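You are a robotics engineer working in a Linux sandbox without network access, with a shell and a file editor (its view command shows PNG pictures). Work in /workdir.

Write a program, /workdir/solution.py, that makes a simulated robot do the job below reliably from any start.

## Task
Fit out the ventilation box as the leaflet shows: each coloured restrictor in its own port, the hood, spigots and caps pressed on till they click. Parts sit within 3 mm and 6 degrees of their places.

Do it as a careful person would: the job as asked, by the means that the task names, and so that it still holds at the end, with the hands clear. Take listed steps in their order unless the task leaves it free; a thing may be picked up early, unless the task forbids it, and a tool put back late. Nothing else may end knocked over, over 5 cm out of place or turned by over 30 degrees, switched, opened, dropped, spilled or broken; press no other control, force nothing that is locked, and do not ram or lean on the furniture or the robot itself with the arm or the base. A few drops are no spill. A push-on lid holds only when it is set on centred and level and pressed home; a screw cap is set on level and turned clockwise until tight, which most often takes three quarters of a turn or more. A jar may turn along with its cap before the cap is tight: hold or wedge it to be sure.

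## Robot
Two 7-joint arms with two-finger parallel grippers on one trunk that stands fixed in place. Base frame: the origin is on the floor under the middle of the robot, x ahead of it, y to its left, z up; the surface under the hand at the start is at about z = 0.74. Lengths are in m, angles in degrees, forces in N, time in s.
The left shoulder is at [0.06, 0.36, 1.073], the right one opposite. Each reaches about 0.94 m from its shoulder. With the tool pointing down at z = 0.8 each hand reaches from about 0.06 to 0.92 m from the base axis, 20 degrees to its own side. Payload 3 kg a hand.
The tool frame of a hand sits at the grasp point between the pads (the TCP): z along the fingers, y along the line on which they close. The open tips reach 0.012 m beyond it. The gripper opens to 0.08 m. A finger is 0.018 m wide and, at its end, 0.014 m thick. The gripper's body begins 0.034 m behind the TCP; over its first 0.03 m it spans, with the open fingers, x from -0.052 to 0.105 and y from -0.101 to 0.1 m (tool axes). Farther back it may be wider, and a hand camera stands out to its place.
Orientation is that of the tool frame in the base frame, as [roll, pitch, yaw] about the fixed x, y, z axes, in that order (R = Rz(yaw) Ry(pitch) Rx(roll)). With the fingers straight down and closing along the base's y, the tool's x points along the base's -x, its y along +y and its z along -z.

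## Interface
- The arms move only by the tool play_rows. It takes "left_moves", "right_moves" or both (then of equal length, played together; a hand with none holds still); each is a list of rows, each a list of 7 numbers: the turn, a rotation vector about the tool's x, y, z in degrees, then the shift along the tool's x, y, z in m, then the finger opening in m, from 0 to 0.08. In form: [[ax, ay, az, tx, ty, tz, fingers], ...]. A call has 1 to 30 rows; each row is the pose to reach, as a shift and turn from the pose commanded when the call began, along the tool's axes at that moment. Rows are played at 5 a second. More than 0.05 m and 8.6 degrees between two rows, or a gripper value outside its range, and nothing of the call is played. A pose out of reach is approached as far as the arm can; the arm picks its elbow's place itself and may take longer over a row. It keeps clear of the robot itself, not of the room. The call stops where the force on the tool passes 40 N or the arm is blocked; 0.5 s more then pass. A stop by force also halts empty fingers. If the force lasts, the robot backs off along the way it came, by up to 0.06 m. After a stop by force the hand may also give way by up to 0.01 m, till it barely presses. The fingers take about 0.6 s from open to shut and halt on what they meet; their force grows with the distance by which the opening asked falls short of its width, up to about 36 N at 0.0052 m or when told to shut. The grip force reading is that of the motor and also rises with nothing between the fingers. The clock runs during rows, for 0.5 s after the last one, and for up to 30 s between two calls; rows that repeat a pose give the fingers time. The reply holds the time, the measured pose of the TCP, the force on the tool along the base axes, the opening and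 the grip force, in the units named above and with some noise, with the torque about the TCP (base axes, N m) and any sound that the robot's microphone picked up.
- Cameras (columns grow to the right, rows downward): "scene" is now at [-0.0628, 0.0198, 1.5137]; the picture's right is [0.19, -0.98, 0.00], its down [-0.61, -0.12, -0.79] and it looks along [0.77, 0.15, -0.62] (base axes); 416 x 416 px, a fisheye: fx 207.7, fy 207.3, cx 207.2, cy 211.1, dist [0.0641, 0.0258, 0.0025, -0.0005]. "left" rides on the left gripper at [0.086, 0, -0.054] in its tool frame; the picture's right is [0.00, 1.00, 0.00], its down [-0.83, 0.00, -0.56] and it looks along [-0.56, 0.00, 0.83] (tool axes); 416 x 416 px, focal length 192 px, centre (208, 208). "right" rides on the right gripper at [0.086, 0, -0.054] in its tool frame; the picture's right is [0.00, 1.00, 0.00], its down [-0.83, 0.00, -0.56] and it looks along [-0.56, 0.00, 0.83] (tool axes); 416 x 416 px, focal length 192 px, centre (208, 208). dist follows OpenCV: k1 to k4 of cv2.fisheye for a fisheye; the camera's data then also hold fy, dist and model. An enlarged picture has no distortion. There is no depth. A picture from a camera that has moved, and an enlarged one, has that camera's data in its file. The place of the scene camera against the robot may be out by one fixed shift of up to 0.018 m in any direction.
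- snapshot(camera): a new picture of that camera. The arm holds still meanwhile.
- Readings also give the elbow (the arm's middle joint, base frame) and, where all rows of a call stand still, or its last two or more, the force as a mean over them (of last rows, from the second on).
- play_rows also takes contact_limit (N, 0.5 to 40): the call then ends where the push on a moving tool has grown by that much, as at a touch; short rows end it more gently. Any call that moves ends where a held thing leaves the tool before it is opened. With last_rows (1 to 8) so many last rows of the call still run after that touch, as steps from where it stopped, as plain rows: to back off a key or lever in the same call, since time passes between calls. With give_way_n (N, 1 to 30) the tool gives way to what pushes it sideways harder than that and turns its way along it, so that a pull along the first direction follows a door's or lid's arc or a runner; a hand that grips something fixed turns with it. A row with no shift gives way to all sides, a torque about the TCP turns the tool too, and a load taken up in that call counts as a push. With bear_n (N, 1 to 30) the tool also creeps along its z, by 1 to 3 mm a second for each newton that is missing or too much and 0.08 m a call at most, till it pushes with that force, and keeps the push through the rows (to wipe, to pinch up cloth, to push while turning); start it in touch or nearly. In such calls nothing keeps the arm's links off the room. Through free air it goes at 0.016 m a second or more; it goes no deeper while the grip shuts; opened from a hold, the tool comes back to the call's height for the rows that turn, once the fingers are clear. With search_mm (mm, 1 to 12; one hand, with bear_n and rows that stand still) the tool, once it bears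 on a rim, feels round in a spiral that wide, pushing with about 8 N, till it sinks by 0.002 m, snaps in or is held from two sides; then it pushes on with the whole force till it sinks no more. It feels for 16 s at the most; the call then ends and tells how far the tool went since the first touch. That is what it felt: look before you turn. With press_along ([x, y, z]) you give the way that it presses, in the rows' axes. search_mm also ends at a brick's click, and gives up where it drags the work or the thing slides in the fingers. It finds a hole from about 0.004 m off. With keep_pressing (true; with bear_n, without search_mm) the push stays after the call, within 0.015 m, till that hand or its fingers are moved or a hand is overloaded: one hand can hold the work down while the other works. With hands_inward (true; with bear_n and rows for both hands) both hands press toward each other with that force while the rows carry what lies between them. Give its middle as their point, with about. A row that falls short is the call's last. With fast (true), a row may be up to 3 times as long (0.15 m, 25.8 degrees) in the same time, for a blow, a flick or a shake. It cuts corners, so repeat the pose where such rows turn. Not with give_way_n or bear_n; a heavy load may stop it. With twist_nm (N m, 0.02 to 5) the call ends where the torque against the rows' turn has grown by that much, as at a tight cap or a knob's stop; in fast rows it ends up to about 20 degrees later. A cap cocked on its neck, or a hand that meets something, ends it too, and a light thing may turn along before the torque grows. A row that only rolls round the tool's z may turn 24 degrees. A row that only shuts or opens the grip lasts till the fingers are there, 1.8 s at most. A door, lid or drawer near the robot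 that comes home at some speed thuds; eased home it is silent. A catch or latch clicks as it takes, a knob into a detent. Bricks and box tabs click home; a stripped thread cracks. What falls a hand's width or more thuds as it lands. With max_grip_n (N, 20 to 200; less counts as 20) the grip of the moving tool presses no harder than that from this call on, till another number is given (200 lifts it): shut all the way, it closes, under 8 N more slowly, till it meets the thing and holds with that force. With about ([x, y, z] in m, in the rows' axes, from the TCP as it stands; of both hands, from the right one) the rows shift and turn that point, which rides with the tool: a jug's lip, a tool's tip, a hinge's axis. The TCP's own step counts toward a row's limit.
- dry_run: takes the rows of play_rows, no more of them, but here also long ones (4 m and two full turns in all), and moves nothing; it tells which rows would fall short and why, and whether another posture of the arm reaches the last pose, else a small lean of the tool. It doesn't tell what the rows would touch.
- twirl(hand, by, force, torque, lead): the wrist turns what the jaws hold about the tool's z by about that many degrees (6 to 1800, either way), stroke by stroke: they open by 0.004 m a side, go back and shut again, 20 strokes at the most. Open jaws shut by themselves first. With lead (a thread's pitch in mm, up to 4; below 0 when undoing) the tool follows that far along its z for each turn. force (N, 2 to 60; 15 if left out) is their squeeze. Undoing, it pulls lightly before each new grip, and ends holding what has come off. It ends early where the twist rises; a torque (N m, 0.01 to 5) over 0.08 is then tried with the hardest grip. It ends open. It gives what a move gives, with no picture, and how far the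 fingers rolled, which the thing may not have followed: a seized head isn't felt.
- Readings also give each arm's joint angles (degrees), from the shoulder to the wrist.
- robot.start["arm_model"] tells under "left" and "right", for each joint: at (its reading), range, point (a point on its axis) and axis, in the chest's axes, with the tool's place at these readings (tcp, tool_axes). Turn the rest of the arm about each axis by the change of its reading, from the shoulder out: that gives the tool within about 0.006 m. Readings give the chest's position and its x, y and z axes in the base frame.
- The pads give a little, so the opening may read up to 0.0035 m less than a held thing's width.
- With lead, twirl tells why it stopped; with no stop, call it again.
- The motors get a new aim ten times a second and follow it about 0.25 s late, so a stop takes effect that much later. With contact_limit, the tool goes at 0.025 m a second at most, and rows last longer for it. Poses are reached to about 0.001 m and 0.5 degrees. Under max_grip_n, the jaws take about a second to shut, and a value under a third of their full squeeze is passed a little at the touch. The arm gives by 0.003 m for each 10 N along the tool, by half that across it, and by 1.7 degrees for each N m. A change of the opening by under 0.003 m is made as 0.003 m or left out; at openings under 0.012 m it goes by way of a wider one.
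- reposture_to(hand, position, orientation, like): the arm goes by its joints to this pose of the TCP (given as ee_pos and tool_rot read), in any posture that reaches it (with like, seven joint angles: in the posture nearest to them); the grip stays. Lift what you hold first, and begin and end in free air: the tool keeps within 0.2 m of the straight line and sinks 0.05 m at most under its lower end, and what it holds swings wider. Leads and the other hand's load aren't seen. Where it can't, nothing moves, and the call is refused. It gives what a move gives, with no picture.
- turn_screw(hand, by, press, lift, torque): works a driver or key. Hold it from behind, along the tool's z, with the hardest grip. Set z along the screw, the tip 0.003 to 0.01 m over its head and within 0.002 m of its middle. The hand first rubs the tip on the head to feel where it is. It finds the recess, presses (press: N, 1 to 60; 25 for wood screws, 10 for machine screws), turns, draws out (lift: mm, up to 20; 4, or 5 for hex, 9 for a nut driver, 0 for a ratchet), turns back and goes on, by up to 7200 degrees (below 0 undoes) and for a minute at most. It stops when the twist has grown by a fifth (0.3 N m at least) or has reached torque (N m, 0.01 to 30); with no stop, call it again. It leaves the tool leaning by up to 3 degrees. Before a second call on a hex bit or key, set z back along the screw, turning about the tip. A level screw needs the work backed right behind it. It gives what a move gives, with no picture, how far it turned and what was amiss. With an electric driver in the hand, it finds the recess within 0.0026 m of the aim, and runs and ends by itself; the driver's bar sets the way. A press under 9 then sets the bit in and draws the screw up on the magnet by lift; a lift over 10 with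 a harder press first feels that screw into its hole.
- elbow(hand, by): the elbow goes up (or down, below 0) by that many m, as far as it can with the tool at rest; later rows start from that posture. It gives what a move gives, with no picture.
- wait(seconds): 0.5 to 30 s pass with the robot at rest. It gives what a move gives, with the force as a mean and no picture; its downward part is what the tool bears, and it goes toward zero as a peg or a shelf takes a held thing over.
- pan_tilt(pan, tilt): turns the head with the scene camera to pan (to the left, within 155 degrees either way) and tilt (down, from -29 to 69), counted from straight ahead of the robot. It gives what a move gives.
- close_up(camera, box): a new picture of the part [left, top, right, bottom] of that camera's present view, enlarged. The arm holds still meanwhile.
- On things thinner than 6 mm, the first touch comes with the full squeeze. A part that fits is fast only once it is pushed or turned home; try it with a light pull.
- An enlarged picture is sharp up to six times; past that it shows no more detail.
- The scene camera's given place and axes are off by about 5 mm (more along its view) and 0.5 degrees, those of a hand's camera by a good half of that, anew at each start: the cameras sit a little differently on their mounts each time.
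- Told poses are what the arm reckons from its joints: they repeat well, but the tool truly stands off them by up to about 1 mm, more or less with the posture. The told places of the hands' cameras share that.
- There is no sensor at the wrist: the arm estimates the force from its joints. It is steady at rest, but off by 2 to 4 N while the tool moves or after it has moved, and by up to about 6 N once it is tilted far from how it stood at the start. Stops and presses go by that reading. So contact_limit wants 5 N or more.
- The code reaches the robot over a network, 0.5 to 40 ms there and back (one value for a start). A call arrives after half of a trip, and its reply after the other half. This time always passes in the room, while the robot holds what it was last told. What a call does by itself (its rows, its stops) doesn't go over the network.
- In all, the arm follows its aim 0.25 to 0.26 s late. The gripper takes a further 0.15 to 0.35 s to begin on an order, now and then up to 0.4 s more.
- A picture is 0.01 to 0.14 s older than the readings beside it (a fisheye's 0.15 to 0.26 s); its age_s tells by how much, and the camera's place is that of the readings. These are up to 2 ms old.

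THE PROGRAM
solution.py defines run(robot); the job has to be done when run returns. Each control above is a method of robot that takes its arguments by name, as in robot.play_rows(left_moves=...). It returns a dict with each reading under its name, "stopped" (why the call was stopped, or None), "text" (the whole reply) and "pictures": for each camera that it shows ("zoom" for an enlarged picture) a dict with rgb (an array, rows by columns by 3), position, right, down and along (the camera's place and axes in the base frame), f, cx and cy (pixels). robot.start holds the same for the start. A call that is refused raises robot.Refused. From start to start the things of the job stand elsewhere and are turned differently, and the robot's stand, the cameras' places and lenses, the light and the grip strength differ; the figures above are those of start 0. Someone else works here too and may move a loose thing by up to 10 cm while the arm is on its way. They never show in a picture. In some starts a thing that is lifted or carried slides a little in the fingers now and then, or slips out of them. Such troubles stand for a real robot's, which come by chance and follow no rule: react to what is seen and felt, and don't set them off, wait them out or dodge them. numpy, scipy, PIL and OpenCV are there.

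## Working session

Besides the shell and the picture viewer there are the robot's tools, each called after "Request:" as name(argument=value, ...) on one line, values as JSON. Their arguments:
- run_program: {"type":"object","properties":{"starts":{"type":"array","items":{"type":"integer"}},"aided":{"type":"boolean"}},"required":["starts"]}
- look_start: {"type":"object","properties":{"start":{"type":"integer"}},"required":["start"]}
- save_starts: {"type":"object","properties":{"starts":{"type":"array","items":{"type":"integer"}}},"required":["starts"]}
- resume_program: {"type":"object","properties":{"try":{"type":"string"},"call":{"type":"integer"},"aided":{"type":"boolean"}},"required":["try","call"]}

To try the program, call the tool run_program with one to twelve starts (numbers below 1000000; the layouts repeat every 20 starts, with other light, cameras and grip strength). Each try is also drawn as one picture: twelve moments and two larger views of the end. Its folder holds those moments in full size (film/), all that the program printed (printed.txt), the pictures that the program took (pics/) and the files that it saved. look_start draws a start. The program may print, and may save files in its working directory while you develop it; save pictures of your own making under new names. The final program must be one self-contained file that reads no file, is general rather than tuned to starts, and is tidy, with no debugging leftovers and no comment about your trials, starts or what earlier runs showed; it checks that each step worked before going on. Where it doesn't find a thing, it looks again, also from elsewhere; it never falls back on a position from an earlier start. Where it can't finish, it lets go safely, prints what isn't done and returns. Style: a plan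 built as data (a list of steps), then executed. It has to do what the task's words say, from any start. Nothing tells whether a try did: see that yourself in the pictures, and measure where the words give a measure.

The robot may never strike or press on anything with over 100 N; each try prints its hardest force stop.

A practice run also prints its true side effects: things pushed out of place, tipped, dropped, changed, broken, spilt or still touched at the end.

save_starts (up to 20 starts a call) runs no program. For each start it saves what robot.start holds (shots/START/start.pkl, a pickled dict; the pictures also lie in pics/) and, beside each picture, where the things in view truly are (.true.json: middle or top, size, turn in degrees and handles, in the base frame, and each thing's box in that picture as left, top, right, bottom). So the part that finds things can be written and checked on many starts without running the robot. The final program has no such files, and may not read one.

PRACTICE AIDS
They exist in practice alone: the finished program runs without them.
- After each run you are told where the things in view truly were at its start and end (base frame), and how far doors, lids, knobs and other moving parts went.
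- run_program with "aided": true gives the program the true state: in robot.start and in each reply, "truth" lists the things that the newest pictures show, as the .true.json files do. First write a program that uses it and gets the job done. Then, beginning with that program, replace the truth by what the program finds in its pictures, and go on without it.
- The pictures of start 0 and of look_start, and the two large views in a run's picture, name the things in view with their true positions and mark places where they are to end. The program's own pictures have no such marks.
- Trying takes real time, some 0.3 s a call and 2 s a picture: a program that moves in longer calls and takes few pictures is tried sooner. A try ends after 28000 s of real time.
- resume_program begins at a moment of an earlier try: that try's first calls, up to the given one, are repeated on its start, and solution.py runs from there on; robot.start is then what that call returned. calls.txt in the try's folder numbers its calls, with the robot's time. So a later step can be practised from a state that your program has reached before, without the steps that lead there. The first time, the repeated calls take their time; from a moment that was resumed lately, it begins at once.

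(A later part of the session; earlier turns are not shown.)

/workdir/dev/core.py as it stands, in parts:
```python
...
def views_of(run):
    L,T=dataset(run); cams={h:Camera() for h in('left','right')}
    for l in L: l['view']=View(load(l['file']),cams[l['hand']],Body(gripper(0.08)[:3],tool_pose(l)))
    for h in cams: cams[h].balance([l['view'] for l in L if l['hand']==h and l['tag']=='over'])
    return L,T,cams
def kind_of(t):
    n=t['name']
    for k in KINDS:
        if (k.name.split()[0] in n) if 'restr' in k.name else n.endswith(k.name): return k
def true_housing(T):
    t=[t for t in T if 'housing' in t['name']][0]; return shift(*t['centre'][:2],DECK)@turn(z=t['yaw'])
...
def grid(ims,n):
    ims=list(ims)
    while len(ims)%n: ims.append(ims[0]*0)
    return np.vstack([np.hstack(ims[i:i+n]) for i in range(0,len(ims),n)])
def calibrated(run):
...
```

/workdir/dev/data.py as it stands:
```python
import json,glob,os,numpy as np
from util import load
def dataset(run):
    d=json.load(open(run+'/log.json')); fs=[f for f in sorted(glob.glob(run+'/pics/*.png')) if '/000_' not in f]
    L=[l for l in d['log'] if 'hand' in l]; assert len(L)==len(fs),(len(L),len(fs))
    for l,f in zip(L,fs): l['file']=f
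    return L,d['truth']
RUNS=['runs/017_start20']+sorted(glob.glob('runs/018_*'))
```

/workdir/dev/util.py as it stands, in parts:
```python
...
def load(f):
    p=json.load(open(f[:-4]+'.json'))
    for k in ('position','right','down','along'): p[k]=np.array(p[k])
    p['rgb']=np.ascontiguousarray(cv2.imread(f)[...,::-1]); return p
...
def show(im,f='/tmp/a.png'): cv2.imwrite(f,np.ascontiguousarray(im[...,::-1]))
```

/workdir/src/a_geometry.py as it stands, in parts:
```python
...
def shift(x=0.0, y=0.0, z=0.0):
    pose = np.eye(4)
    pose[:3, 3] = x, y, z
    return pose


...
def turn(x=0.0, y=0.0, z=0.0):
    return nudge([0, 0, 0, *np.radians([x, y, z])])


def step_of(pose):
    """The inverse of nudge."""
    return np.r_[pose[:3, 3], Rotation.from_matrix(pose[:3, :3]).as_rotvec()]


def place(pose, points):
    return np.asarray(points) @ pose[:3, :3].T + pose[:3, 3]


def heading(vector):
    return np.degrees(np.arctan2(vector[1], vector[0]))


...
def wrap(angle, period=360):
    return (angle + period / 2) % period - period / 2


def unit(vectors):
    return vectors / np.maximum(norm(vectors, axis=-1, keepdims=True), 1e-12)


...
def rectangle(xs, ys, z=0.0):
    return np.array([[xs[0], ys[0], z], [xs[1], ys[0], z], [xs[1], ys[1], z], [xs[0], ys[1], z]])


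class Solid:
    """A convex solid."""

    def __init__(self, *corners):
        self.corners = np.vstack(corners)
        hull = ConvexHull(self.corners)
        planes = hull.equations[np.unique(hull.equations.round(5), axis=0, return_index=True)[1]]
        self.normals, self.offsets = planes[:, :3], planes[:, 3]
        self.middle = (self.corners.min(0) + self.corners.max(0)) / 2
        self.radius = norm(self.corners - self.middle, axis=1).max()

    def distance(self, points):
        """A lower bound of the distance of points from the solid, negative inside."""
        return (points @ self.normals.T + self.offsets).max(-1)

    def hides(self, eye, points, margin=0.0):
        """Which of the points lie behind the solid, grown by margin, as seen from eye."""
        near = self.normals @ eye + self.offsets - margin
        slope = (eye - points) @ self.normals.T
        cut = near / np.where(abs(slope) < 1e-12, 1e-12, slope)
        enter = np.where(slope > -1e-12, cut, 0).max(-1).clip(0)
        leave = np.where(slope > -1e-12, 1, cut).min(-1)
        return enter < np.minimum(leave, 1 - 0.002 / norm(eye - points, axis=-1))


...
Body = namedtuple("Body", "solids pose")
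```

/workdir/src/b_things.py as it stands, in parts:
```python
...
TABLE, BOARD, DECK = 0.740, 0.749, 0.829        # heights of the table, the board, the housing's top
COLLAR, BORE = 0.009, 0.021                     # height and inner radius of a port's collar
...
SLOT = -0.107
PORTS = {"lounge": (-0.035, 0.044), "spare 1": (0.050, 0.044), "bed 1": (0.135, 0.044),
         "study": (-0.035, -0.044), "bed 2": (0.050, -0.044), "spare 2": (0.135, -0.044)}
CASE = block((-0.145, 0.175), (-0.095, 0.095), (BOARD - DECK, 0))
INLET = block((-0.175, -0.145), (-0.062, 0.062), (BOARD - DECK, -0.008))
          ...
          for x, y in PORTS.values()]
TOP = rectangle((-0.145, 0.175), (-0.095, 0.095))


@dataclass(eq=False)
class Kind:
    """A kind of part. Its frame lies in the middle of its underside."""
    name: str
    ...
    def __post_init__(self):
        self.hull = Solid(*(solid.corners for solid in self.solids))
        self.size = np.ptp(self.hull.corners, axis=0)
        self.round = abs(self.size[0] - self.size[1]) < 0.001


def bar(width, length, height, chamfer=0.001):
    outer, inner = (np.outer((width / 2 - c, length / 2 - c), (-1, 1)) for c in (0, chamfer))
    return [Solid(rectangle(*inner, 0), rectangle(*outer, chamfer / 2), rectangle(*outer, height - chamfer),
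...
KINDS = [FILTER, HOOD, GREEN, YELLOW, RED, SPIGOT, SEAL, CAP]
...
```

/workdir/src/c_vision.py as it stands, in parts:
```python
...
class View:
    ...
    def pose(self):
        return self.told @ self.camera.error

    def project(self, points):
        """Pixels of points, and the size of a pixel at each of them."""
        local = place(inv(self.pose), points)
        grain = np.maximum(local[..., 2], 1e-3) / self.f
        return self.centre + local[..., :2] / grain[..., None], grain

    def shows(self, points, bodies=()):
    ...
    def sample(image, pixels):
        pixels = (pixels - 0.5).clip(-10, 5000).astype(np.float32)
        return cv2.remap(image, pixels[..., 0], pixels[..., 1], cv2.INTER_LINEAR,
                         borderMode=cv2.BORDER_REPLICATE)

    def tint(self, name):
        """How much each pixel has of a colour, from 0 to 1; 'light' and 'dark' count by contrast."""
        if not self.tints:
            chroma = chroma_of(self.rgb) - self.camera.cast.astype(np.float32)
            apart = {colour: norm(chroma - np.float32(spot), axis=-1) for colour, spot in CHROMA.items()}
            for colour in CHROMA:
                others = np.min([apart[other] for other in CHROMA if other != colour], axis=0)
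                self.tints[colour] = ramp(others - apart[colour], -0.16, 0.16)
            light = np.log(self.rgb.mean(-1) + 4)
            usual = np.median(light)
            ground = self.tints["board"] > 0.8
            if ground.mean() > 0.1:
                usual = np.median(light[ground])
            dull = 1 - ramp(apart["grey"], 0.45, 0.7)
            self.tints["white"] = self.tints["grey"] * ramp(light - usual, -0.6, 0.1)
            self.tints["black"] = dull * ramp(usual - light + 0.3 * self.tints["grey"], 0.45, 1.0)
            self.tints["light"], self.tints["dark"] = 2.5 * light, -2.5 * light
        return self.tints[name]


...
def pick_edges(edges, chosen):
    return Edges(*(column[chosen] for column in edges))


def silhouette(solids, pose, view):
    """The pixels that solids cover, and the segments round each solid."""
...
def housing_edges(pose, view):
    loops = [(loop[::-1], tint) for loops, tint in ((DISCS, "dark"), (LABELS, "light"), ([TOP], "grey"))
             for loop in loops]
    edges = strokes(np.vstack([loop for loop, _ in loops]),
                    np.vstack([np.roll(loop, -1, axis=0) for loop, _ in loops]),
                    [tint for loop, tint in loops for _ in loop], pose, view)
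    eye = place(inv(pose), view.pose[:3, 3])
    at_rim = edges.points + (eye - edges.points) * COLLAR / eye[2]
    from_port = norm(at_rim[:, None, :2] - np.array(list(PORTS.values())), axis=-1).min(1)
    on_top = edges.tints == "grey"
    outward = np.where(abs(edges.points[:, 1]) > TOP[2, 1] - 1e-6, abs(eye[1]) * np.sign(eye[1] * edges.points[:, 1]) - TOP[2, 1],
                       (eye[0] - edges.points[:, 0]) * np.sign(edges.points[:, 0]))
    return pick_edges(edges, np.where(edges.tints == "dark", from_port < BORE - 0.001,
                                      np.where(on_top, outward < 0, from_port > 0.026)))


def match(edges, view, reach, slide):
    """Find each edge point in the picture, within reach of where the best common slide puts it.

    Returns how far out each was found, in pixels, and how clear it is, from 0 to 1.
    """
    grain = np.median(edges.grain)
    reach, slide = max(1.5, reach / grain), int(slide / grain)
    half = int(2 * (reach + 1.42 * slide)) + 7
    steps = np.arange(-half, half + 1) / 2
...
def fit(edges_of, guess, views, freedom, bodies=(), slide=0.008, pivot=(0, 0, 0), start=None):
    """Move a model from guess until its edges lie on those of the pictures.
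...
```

View /tmp/m.png

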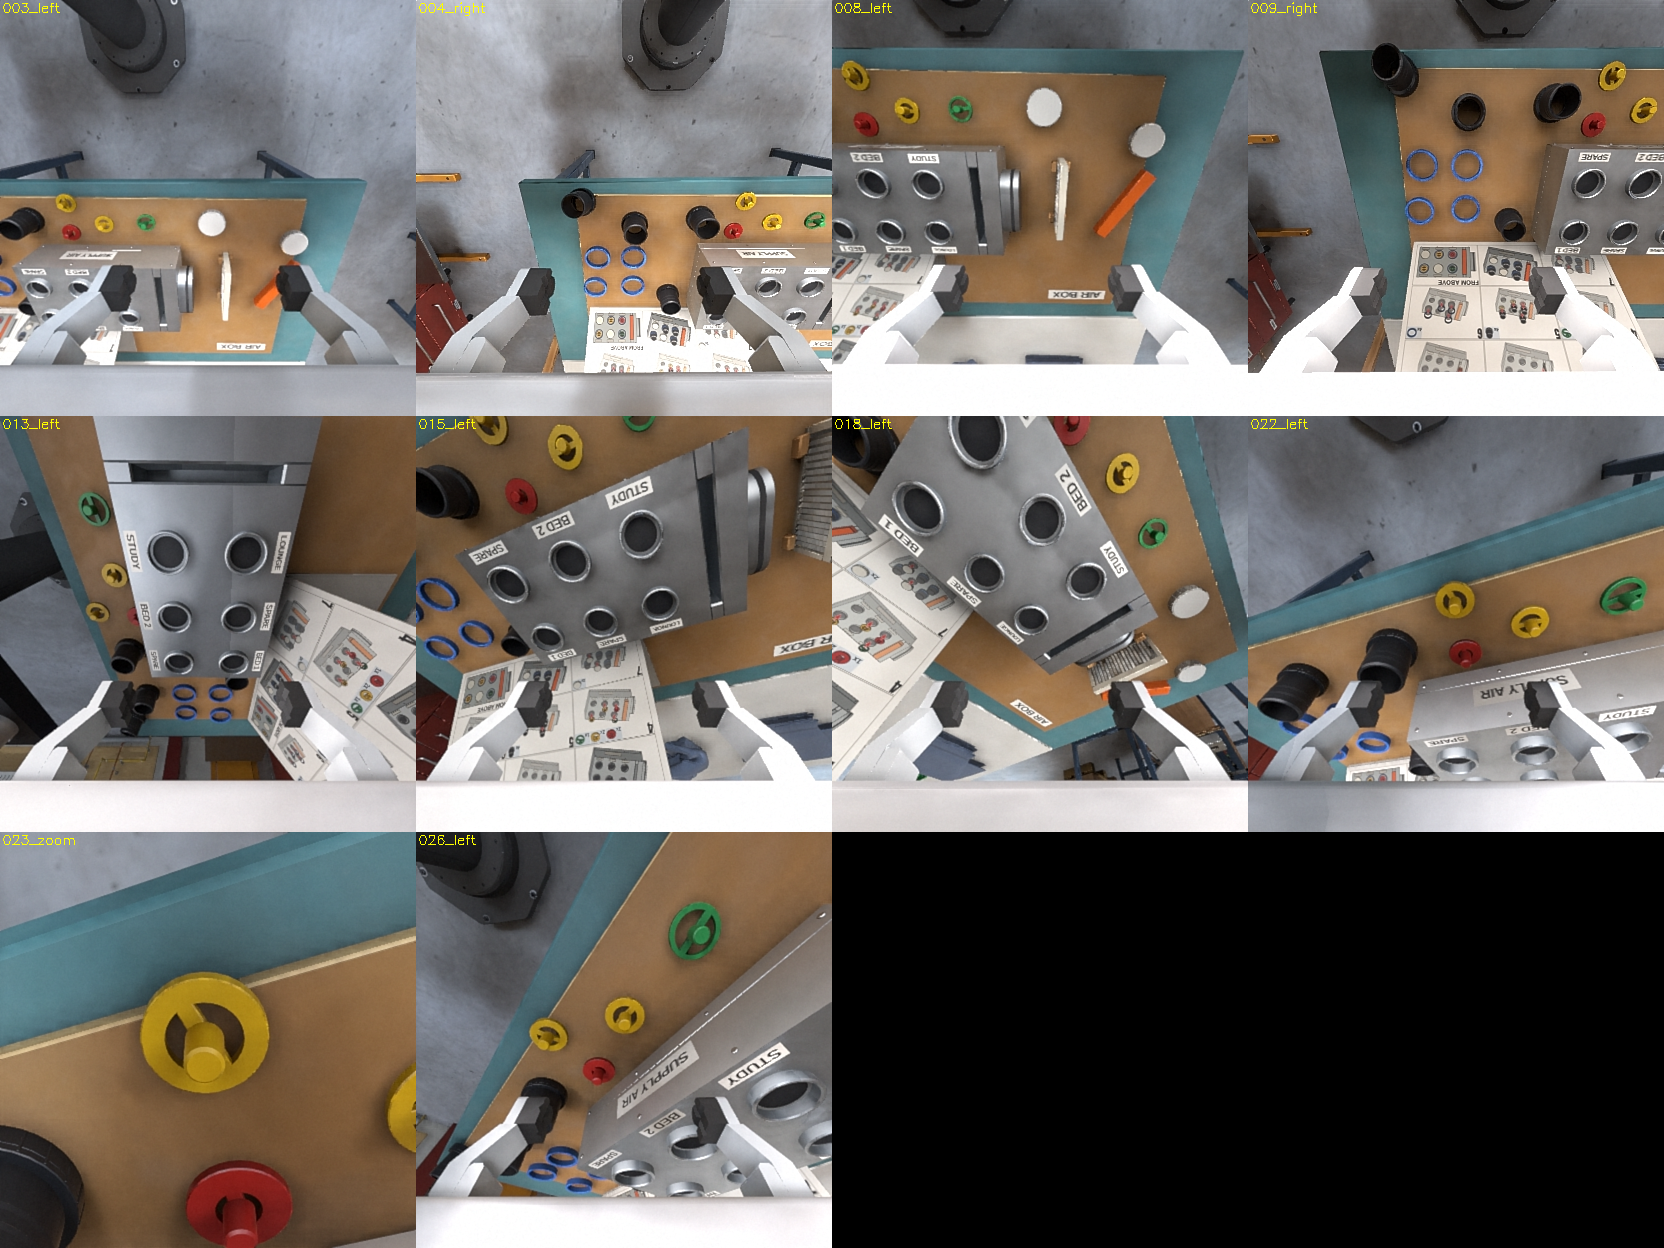

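```bash
cd /workdir; cat > /tmp/t7.py <<'E'
import sys; sys.path.insert(0,'dev')
from core import *
import pickle
s=pickle.load(open('shots/0/start.pkl','rb'))
for h in ('left','right'): print(h,s['arm_model'][h]['range'])
xs=np.arange(.2,1.15,.003); ys=np.arange(-.7,.8,.003); X=np.dstack([*np.meshgrid(xs,ys,indexing='ij'),np.full((len(xs),len(ys)),BOARD)])
B={}
for run in RUNS:
    L,T,cams,H=calibrated(run); acc=0;n=0
    for l in L:
        if l['tag'] not in('over','cal'): continue
        v=l['view']; w=v.shows(X.reshape(-1,3),[Body([CASE,INLET],H)]).reshape(X.shape[:2]); px,g=v.project(X); w=w/g**2
        acc=acc+v.sample(v.tint('board'),px)*w; n=n+w
    m=((acc/(n+1))>.6).astype('u1'); m=cv2.morphologyEx(m,cv2.MORPH_OPEN,np.ones((5,5)))
    m|=(CASE.distance(place(inv(H),X)+(0,0,.01))<0.01).astype('u1')
    k,lab,st,_=cv2.connectedComponentsWithStats(m); i=1+st[1:,4].argmax()
    c,sz,a=cv2.minAreaRect(X[lab==i][:,:2].astype('f4'))
    if sz[0]>sz[1]: sz=sz[::-1]; a-=90
    a=wrap(a,180)
    print(run,np.round(c,3),np.round(sz,3),round(a,1)); B[run]=shift(*c,BOARD)@turn(z=a)
pickle.dump(B,open('/tmp/B.pkl','wb'))
ims=[]
for run in RUNS:
    L,T,cams,H=calibrated(run)
    xs=np.arange(.12,.0,-.001); ys=np.arange(.1,-.5,-.001); X=place(B[run],np.dstack([*np.meshgrid(xs,ys,indexing='ij'),np.zeros((len(xs),len(ys)))]))
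    v=[l['view'] for l in L if l['tag']=='over'][3]
    im=v.sample(v.rgb,v.project(X)[0]).astype('u1'); im[::20,::4]=(255,0,0); im[::4,::50]=(255,0,0); ims.append(im)
show(grid(ims,2))
E
python /tmp/t7.py
```

```text
left [[-164.0, 164.0], [-99.0, 99.0], [-164.0, 164.0], [6.0, 174.0], [-164.0, 164.0], [-33.0, 179.0], [-209.0, 119.0]]
right [[-164.0, 164.0], [-99.0, 99.0], [-164.0, 164.0], [6.0, 174.0], [-164.0, 164.0], [-33.0, 179.0], [-209.0, 119.0]]
runs/017_start20 [0.77 0.1 ] [0.53 0.85] -0.7
runs/018_start32 [0.54 0.03] [0.53 0.86] 2.2
runs/018_start35 [0.65 0.12] [0.53 0.86] -2.0
runs/018_start43 [0.72 0.12] [0.52 0.85] 1.4
runs/018_start47 [0.55 0.12] [0.53 0.85] 0.0
runs/018_start51 [0.63 0.09] [0.53 0.86] -3.2
runs/018_start62 [0.67 0.17] [0.52 0.86] 0.0
runs/018_start73 [0.66 0.06] [0.53 0.86] -0.6
runs/018_start84 [ 0.63 -0.06] [0.53 0.85] -2.8
```

View /tmp/a.png

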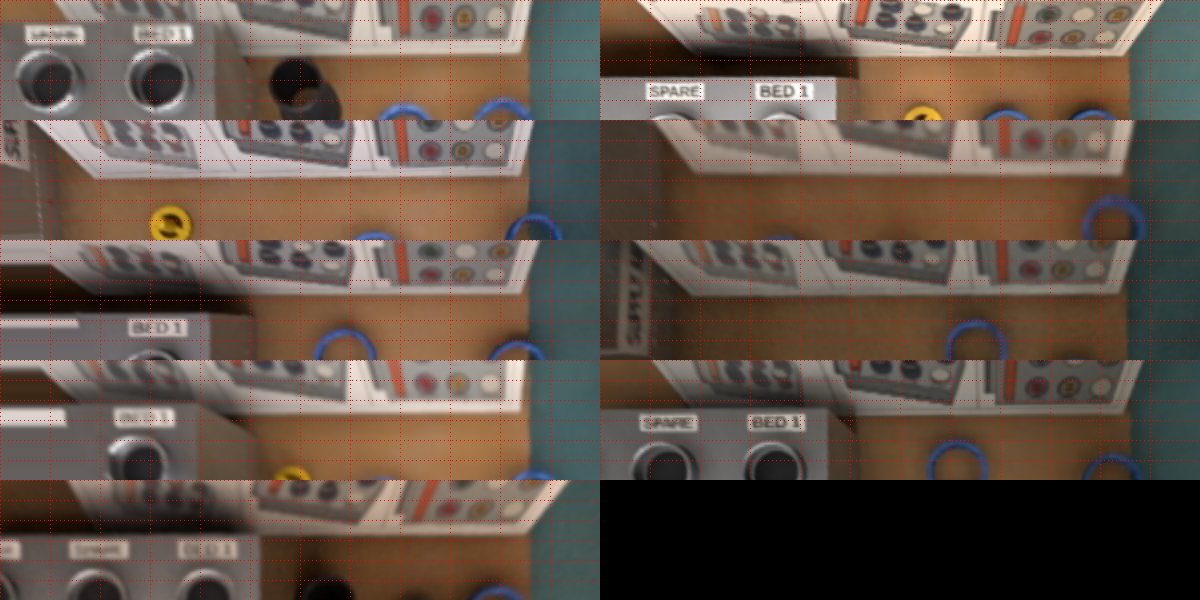

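```bash
cd /workdir; cat > /tmp/t8.py <<'E'
import sys; sys.path.insert(0,'dev')
from core import *
import pickle
B=pickle.load(open('/tmp/B.pkl','rb'))
ims=[]
for run in RUNS:
    L,T,cams,H=calibrated(run)
    V=[l['view'] for l in L if l['tag'] in('over','cal')]
    ss=np.arange(.36,-.02,-.002); ys=np.arange(.02,-.45,-.002); S,Y=np.meshgrid(ss,ys,indexing='ij')
    best=[]
    for lean in range(5,60,1):
        X=place(B[run]@shift(x=.067)@turn(y=lean),np.dstack([0*S,Y,S]))
        A=[];W=[]
        for v in V:
            w=v.shows(X[::2,::2].reshape(-1,3),[Body([CASE,INLET],H)]).reshape(X[::2,::2].shape[:2])&(S[::2,::2]<.24)&(S[::2,::2]>0)
            a=v.sample(v.rgb,v.project(X[::2,::2])[0]).mean(-1)
            if w.sum()>1500: A.append((a-a[w].mean())/a[w].std()); W.append(w)
        c=[(A[i]*A[j])[W[i]&W[j]] for i in range(len(A)) for j in range(i)]
        best.append((np.concatenate(c).mean(),lean))
    sc,lean=max(best); print(run,round(sc,2),lean)
    X=place(B[run]@shift(x=.067)@turn(y=lean),np.dstack([0*S,Y,S])); acc=0;n=0
    for v in V:
        w=v.shows(X.reshape(-1,3),[Body([CASE,INLET],H)]).reshape(X.shape[:2]); px,g=v.project(X); w=w/g**4
        acc=acc+v.sample(v.rgb,px)*w[...,None]; n=n+w
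    im=(acc/(n[...,None]+1)).astype('u1'); im=cv2.resize(im,None,fx=2,fy=2); im[10::50,::4]=(255,0,0); ims.append(im)
show(grid(ims,3))
E
python /tmp/t8.py
```

```text
runs/017_start20 0.81 26
runs/018_start32 0.87 28
runs/018_start35 0.81 27
runs/018_start43 0.8 27
runs/018_start47 0.88 28
runs/018_start51 0.81 27
runs/018_start62 0.83 28
runs/018_start73 0.91 28
runs/018_start84 0.86 27
```

View /tmp/a.png

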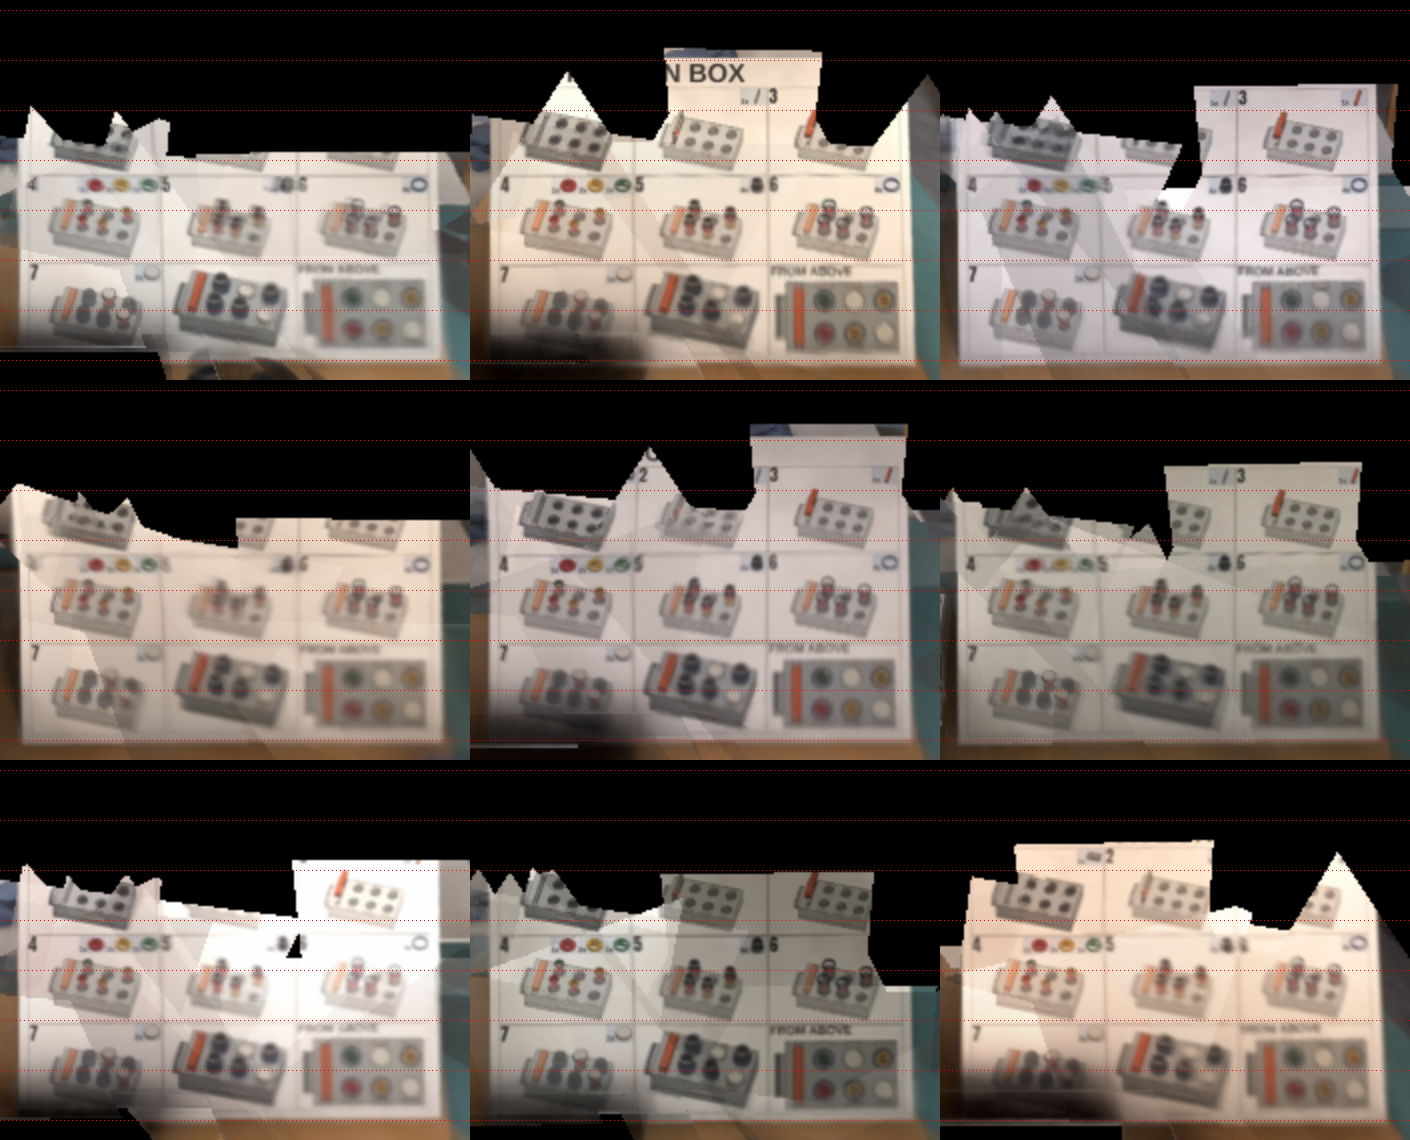

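```bash
cd /workdir
python - <<'E'
import re
p='src/b_things.py'; s=open(p).read()
s=s.replace('''TOP = rectangle((-0.145, 0.175), (-0.095, 0.095))
''','''TOP = rectangle((-0.145, 0.175), (-0.095, 0.095))

# The board's frame lies in the middle of its top, with x pointing away from the robot.
BOARD_HALF = np.array([0.265, 0.428])
LEAFLET = Solid(rectangle((0.064, 0.220), (-0.428, 0.008)), rectangle((0.207, 0.220), (-0.428, 0.008), 0.272))
''')
s=s.replace('''        self.round = abs(self.size[0] - self.size[1]) < 0.001
''','''        self.round = abs(self.size[0] - self.size[1]) < 0.001
        inside = np.vstack([solid.corners + 0.002 * unit(solid.middle - solid.corners) for solid in self.solids])
        self.inside = spread_out(np.vstack([inside, (inside + np.roll(inside, 1, 0)) / 2]) if len(inside) < 20
                                 else inside, 40)
''')
open(p,'w').write(s)
p='src/a_geometry.py'; s=open(p).read()
s=s.replace('''class Solid:''','''def spread_out(points, count):
    """As many of the points as count, chosen far apart."""
    chosen, apart = [], np.full(len(points), np.inf)
    for _ in range(min(count, len(points))):
        chosen.append(points[apart.argmax()])
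        apart = np.minimum(apart, norm(points - chosen[-1], axis=1))
    return np.array(chosen)


def lattice(xs, ys, z, cell):
    x, y = np.meshgrid(np.arange(*xs, cell), np.arange(*ys, cell), indexing="ij")
    return np.dstack([x, y, np.full(x.shape, z)])


class Solid:''',1)
open(p,'w').write(s)
p='src/c_vision.py'; s=open(p).read()
old=s[s.index('    on_top = edges.tints == "grey"'):s.index('def match(')]
new='''    # The top's outline stands out only where no side wall shows beside it.
    inward = np.where(abs(edges.points[:, 1:2]) > TOP[2, 1] - 1e-6, (0, -1, 0), (-1, 0, 0)) * np.sign(edges.points)
    seen = {"dark": from_port < BORE - 0.001, "light": from_port > 0.026,
            "grey": ((eye - edges.points) * inward).sum(1) > 0}
    return pick_edges(edges, np.select([edges.tints == tint for tint in seen], list(seen.values()), False))


'''
s=s.replace(old,new)
s=s.replace('''    def tint(self, name):''','''    def blind(self, bodies):
        """The pixels that the gripper or one of the bodies covers."""
        mask = np.zeros(self.rgb.shape[:2], np.uint8)
        for body in [self.hand, *bodies]:
            if (place(inv(self.pose) @ body.pose, body.solids[0].corners)[:, 2] > 0).all():
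                mask |= silhouette(body.solids, body.pose, self)[0] > 0
        return cv2.dilate(mask, np.ones((3, 3), np.uint8)) > 0

    def tint(self, name):''')
open(p,'w').write(s)
E
cat > src/d_finding.py <<'E'


# ---------------------------------------------------------------- finding things

WORKSPACE = (0.15, 1.15), (-0.75, 0.85)
CELL = 0.004


def plan_view(views, image_of, z):
    """What the views show of the level z, as seen from above; 0 where nothing is seen."""
    points = lattice(*WORKSPACE, z, CELL)
    total, weight = 0.0, 1.0
    for view in views:
        pixels, grain = view.project(points)
        share = view.shows(points.reshape(-1, 3)).reshape(grain.shape) / grain ** 2
        total, weight = total + share * view.sample(image_of(view), pixels), weight + share
    return points, np.float32(total / weight)


def find_housing(views, seated=()):
    """Look for a grey top with six dark ports and a slot. seated holds the bodies that ride on it."""
    points, dark = plan_view(views, lambda view: view.tint("black"), DECK)
    _, grey = plan_view(views, lambda view: view.tint("grey") * (1 - view.tint("black")), DECK)
    patch = lattice((-0.22, 0.221), (-0.22, 0.221), -0.001, CELL)
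    peaks = []
    for yaw in range(0, 360, 4):
        local = place(turn(z=-yaw), patch)
        from_port = norm(local[..., None, :2] - np.array(list(PORTS.values())), axis=-1).min(-1)
        holes = (from_port < 0.014) | ((abs(local[..., 0] - SLOT) < 0.006) & (abs(local[..., 1]) < 0.06))
        beyond = CASE.distance(local)
        top, around = (beyond < 0) & (from_port > 0.026) & ~holes, (beyond > 0.005) & (beyond < 0.02)
        score = (cv2.filter2D(dark, -1, np.float32(holes / holes.sum()))
                 + cv2.filter2D(grey, -1, np.float32(top / top.sum() - 0.5 * around / around.sum())))
        peaks.append((score.max(), shift(*points.reshape(-1, 3)[score.argmax()]) @ turn(z=yaw)))
    guesses = [pose for _, pose in sorted(peaks, key=lambda peak: -peak[0])[:3]]
    guesses.append(guesses[0] @ shift(x=0.03) @ turn(z=180))
    fits = [fit(housing_edges, guess, [view], (0.01, 0.01, 0.003, 0.5, 0.5, 3),
                [Body(body.solids, guess @ body.pose) for body in seated], slide=0.012)
            for guess in guesses for view in views]
    best = max(fits, key=lambda found: (found.support - 0.4) * found.length)
    if best.support < 0.45 or best.length < 0.3:
        return None
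    return shift(*best.pose[:2, 3], DECK) @ turn(z=heading(best.pose[:, 0]))


def find_board(views, housing):
    points, brown = plan_view(views, lambda view: view.tint("board"), BOARD)
    mask = cv2.morphologyEx(np.uint8(brown > 0.6), cv2.MORPH_OPEN, np.ones((4, 4), np.uint8))
    mask |= CASE.distance(place(inv(housing), points)) < 0.01
    _, labels, sizes, _ = cv2.connectedComponentsWithStats(mask)
    largest = labels == 1 + sizes[1:, cv2.CC_STAT_AREA].argmax()
    middle, size, yaw = cv2.minAreaRect(np.float32(points[largest][:, :2]))
    if size[0] > size[1]:
        size, yaw = size[::-1], yaw - 90
    if abs(np.array(size) - 2 * BOARD_HALF).max() > 0.03:
        return None
    return shift(*middle, BOARD) @ turn(z=wrap(yaw, 180))


def hints(kind, view, blind, spots, attitudes):
    """Poses on the spots in which a part would be filled with its colour in the view."""
    tint = view.tint(kind.colour) * ~blind
    near = cv2.dilate(np.uint8(cv2.blur(tint, (3, 3)) > 0.5), np.ones((1 + 2 * int(view.f / 12),) * 2, np.uint8))
    tint = np.pad(np.float32(tint + 0.3 * blind)[1:-1, 1:-1], 1, constant_values=0.3)
    spots = spots[view.sample(near, view.project(spots[:, None] + (0, 0, kind.size[2] / 2))[0]).ravel() > 0]
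    if not len(spots):
        return []
    spots = spots[::1 + len(spots) // 30000]
    scores = np.array([view.sample(tint, view.project(spots[:, None] + place(attitude, kind.inside))[0]).mean(1)
                       for attitude in attitudes])
    best, poses = scores.max(0), []
    while best.max() > 0.5 and len(poses) < kind.count + 2:
        index = best.argmax()
        poses.append(shift(*spots[index]) @ attitudes[scores[:, index].argmax()])
        best[norm(spots - spots[index], axis=1) < 0.035] = 0
    return poses
E
cat > /tmp/t9.py <<'E'
import sys; sys.path.insert(0,'dev')
from core import *
from functools import partial
for run in RUNS:
    L,T,cams=views_of(run); V=[l['view'] for l in L if l['tag']=='over']
    t=time.time(); H=find_housing(V); t1=time.time()-t; d=step_of(inv(true_housing(T))@H)
    B=find_board(V,H); print(run,'H',d[:2]*1000,np.degrees(d[5]).round(1),round(t1,1),'B',None if B is None else (B[:2,3]*1000,round(heading(B[:,0]),1)))
    L,T,cams,H=calibrated(run); V=[l['view'] for l in L if l['tag']=='over']
    bodies=[Body([CASE,INLET],H),Body([LEAFLET],B)]
    spots=place(B,lattice((-.32,.3),(-.55,.55),0,.003)).reshape(-1,3)
    t=time.time()
    for k in KINDS:
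        att=[turn(z=a) for a in range(0,180,180 if k.round else 6)]
        F=[]
        for v in V:
            for g in hints(k,v,v.blind(bodies),spots,att):
                best=None
                for yaw in ((0,60,120) if 'restr' in k.name else (0,)):
                    f=fit(partial(part_edges,k),g@turn(z=yaw),[v],(.005,.005,.002,4,4,20),bodies,slide=.004)
                    if best is None or f.support>best.support: best=f
                F.append(best)
        tr=[np.array(t['centre'][:2]) for t in T if kind_of(t) is k]
        F.sort(key=lambda f:-f.support)
        print('  ',k.name[:6],' '.join('%s%.2f/%.2f'%('+' if min(norm(f.pose[:2,3]-c) for c in tr)<.012 else '-',f.support,f.length) for f in F))
        for f in F:
            if f.support>.6 and f.length>.08: bodies.append(Body(k.solids,f.pose))
    print(time.time()-t)
    if len(sys.argv)>1 and run==RUNS[int(sys.argv[1])]: break
E
python /tmp/t9.py 2
```

```text
runs/017_start20 H [-0.96  3.35] 0.3 2.4 B (array([769.76, 105.36]), np.float64(-0.7))Traceback (most recent call last):
  File "/tmp/t9.py", line 16, in <module>
    for g in hints(k,v,v.blind(bodies),spots,att):
             ~~~~~^^^^^^^^^^^^^^^^^^^^^^^^^^^^^^^
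  File "/workdir/src/d_finding.py", line 65, in hints
    spots = spots[view.sample(near, view.project(spots[:, None] + (0, 0, kind.size[2] / 2))[0]).ravel() > 0]
                  ~~~~~~~~~~~^^^^^^^^^^^^^^^^^^^^^^^^^^^^^^^^^^^^^^^^^^^^^^^^^^^^^^^^^^^^^^^^^^
  File "/workdir/src/c_vision.py", line 73, in sample
    return cv2.remap(image, pixels[..., 0], pixels[..., 1], cv2.INTER_LINEAR,
           ~~~~~~~~~^^^^^^^^^^^^^^^^^^^^^^^^^^^^^^^^^^^^^^^^^^^^^^^^^^^^^^^^^
                     borderMode=cv2.BORDER_REPLICATE)
                     ^^^^^^^^^^^^^^^^^^^^^^^^^^^^^^^^
cv2.error: OpenCV(4.12.0) /io/opencv/modules/imgproc/src/imgwarp.cpp:1713: error: (-215:Assertion failed) dst.cols < SHRT_MAX && dst.rows < SHRT_MAX && src.cols < SHRT_MAX && src.rows < SHRT_MAX in function 'remap'
```

```bash
cd /workdir; sed -i 's|spots = spots\[view.sample(near, view.project(spots\[:, None\] + (0, 0, kind.size\[2\] / 2))\[0\]).ravel() > 0\]|spots = spots[view.sample(near, view.project(spots + (0, 0, kind.size[2] / 2))[0]) > 0]|' src/d_finding.py; sed -i 's|,0,.003)).reshape(-1,3)|,0,.003))|' /tmp/t9.py; python /tmp/t9.py 2
```

```text
runs/017_start20 H [-0.96  3.35] 0.3 2.4 B (array([769.76, 105.36]), np.float64(-0.7))
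   filter -0.40/0.42 -0.33/0.43 -0.31/0.46 -0.29/0.41 -0.22/0.40 -0.05/0.38 -0.02/0.36 -0.02/0.40 -0.01/0.42 -0.01/0.36 -0.00/0.36 -0.00/0.26
   hood +0.97/0.39 -0.47/0.38 -0.45/0.41 -0.36/0.18 -0.27/0.11 -0.09/0.12
   green  +0.77/0.24 +0.65/0.34
   yellow +0.94/0.23 +0.89/0.24 +0.83/0.23 +0.73/0.26 +0.72/0.21 +0.62/0.24 +0.61/0.26 +0.56/0.24
   red re +0.90/0.23 +0.88/0.20 +0.87/0.25 +0.85/0.25
   spigot +0.98/0.22 +0.98/0.24 +0.96/0.23 +0.96/0.22 +0.89/0.24 +0.88/0.28 +0.82/0.23 +0.42/0.24 +0.40/0.22 -0.23/0.17 -0.22/0.25 -0.18/0.27 -0.10/0.22 -0.08/0.19 -0.07/0.20 -0.07/0.25 -0.03/0.20 -0.01/0.20
   seal +0.83/0.51 +0.80/0.49
   cap +0.93/0.19 -0.83/0.19 +0.67/0.18 -0.59/0.20 -0.33/0.09 -0.11/0.18 -0.08/0.20 -0.06/0.18 -0.06/0.20 -0.05/0.20 -0.03/0.21 -0.02/0.20 -0.01/0.22 -0.00/0.21 -0.00/0.19 -0.00/0.19
17.376681089401245
runs/018_start32 H [-1.91 -3.87] 0.1 1.9 B (array([541.55,  30.99]), np.float64(1.5))
   filter -0.36/0.41 -0.33/0.46 -0.32/0.42 -0.06/0.41 -0.06/0.44 -0.06/0.33 -0.04/0.40 -0.04/0.28 -0.03/0.38 -0.02/0.29 -0.02/0.44 -0.00/0.46
   hood +0.80/0.37 -0.57/0.36 -0.54/0.38 -0.10/0.17 -0.05/0.14 -0.02/0.16
   green  +0.68/0.35
   yellow +0.93/0.24 +0.90/0.17 +0.81/0.23 +0.67/0.26
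   red re +0.96/0.17
   spigot +0.87/0.22 +0.86/0.24 +0.84/0.22 +0.83/0.23 +0.61/0.13 -0.13/0.27 -0.09/0.26 -0.04/0.24
   seal +0.84/0.50 +0.83/0.46 +0.78/0.49 +0.75/0.40 +0.74/0.51 +0.69/0.42
   cap +0.77/0.19 -0.69/0.21 -0.11/0.22 -0.10/0.20 -0.09/0.19 -0.09/0.20 -0.07/0.19 -0.03/0.21 -0.02/0.19 -0.02/0.19 -0.02/0.22 -0.00/0.10 -0.00/0.21 -0.00/0.12
10.079495906829834
runs/018_start35 H [ 0.52 -0.09] -0.4 2.4 B (array([642.35, 120.39]), np.float64(-1.9))
   filter -0.28/0.41 -0.26/0.41 -0.06/0.39 -0.05/0.35 -0.05/0.28 -0.03/0.42 -0.02/0.44 -0.01/0.39 -0.01/0.49 -0.01/0.38 -0.00/0.38 -0.00/0.35
   hood +0.78/0.34 +0.72/0.39 -0.46/0.36 -0.34/0.34 -0.34/0.41 -0.33/0.37
   green  +0.69/0.21 +0.52/0.32
   yellow +0.84/0.21 +0.76/0.24 +0.72/0.17 +0.71/0.22 +0.69/0.25 +0.52/0.11
   red re +0.96/0.17
   spigot +0.96/0.25 +0.93/0.22 +0.93/0.24 +0.93/0.23 +0.92/0.23 +0.89/0.27 +0.83/0.13 +0.75/0.14 +0.48/0.22 -0.14/0.17 -0.11/0.26 -0.10/0.24 -0.07/0.18 -0.03/0.24 -0.03/0.23 -0.03/0.23 -0.03/0.25 -0.02/0.23 -0.00/0.19
   seal +0.90/0.43 +0.80/0.53 +0.75/0.56 +0.74/0.48 +0.69/0.52 +0.67/0.54 +0.66/0.51 +0.60/0.47 +0.44/0.52
   cap +0.69/0.22 +0.68/0.20 -0.29/0.10 -0.29/0.10 -0.12/0.10 -0.04/0.20 -0.03/0.15 -0.03/0.21 -0.03/0.18 -0.02/0.21 -0.02/0.21 -0.02/0.21 -0.01/0.22 -0.01/0.22 -0.00/0.21 -0.00/0.20
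11.221500158309937
```

```bash
cd /workdir; cat > /tmp/t10.py <<'E'
import sys; sys.path.insert(0,'dev')
from core import *
ims=[]
for run in RUNS[:3]:
    L,T,cams,H=calibrated(run); V=[l['view'] for l in L if l['tag']=='over']
    for v,names in ((V[2],('white',)),(V[3],('blue',))):
        ims.append(v.rgb.clip(0,255).astype('u1'))
        for n in names: ims.append(np.dstack([(v.tint(n)*255).astype('u1')]*3))
show(grid(ims,4))
E
python /tmp/t10.py
```

```text
(no output)
```

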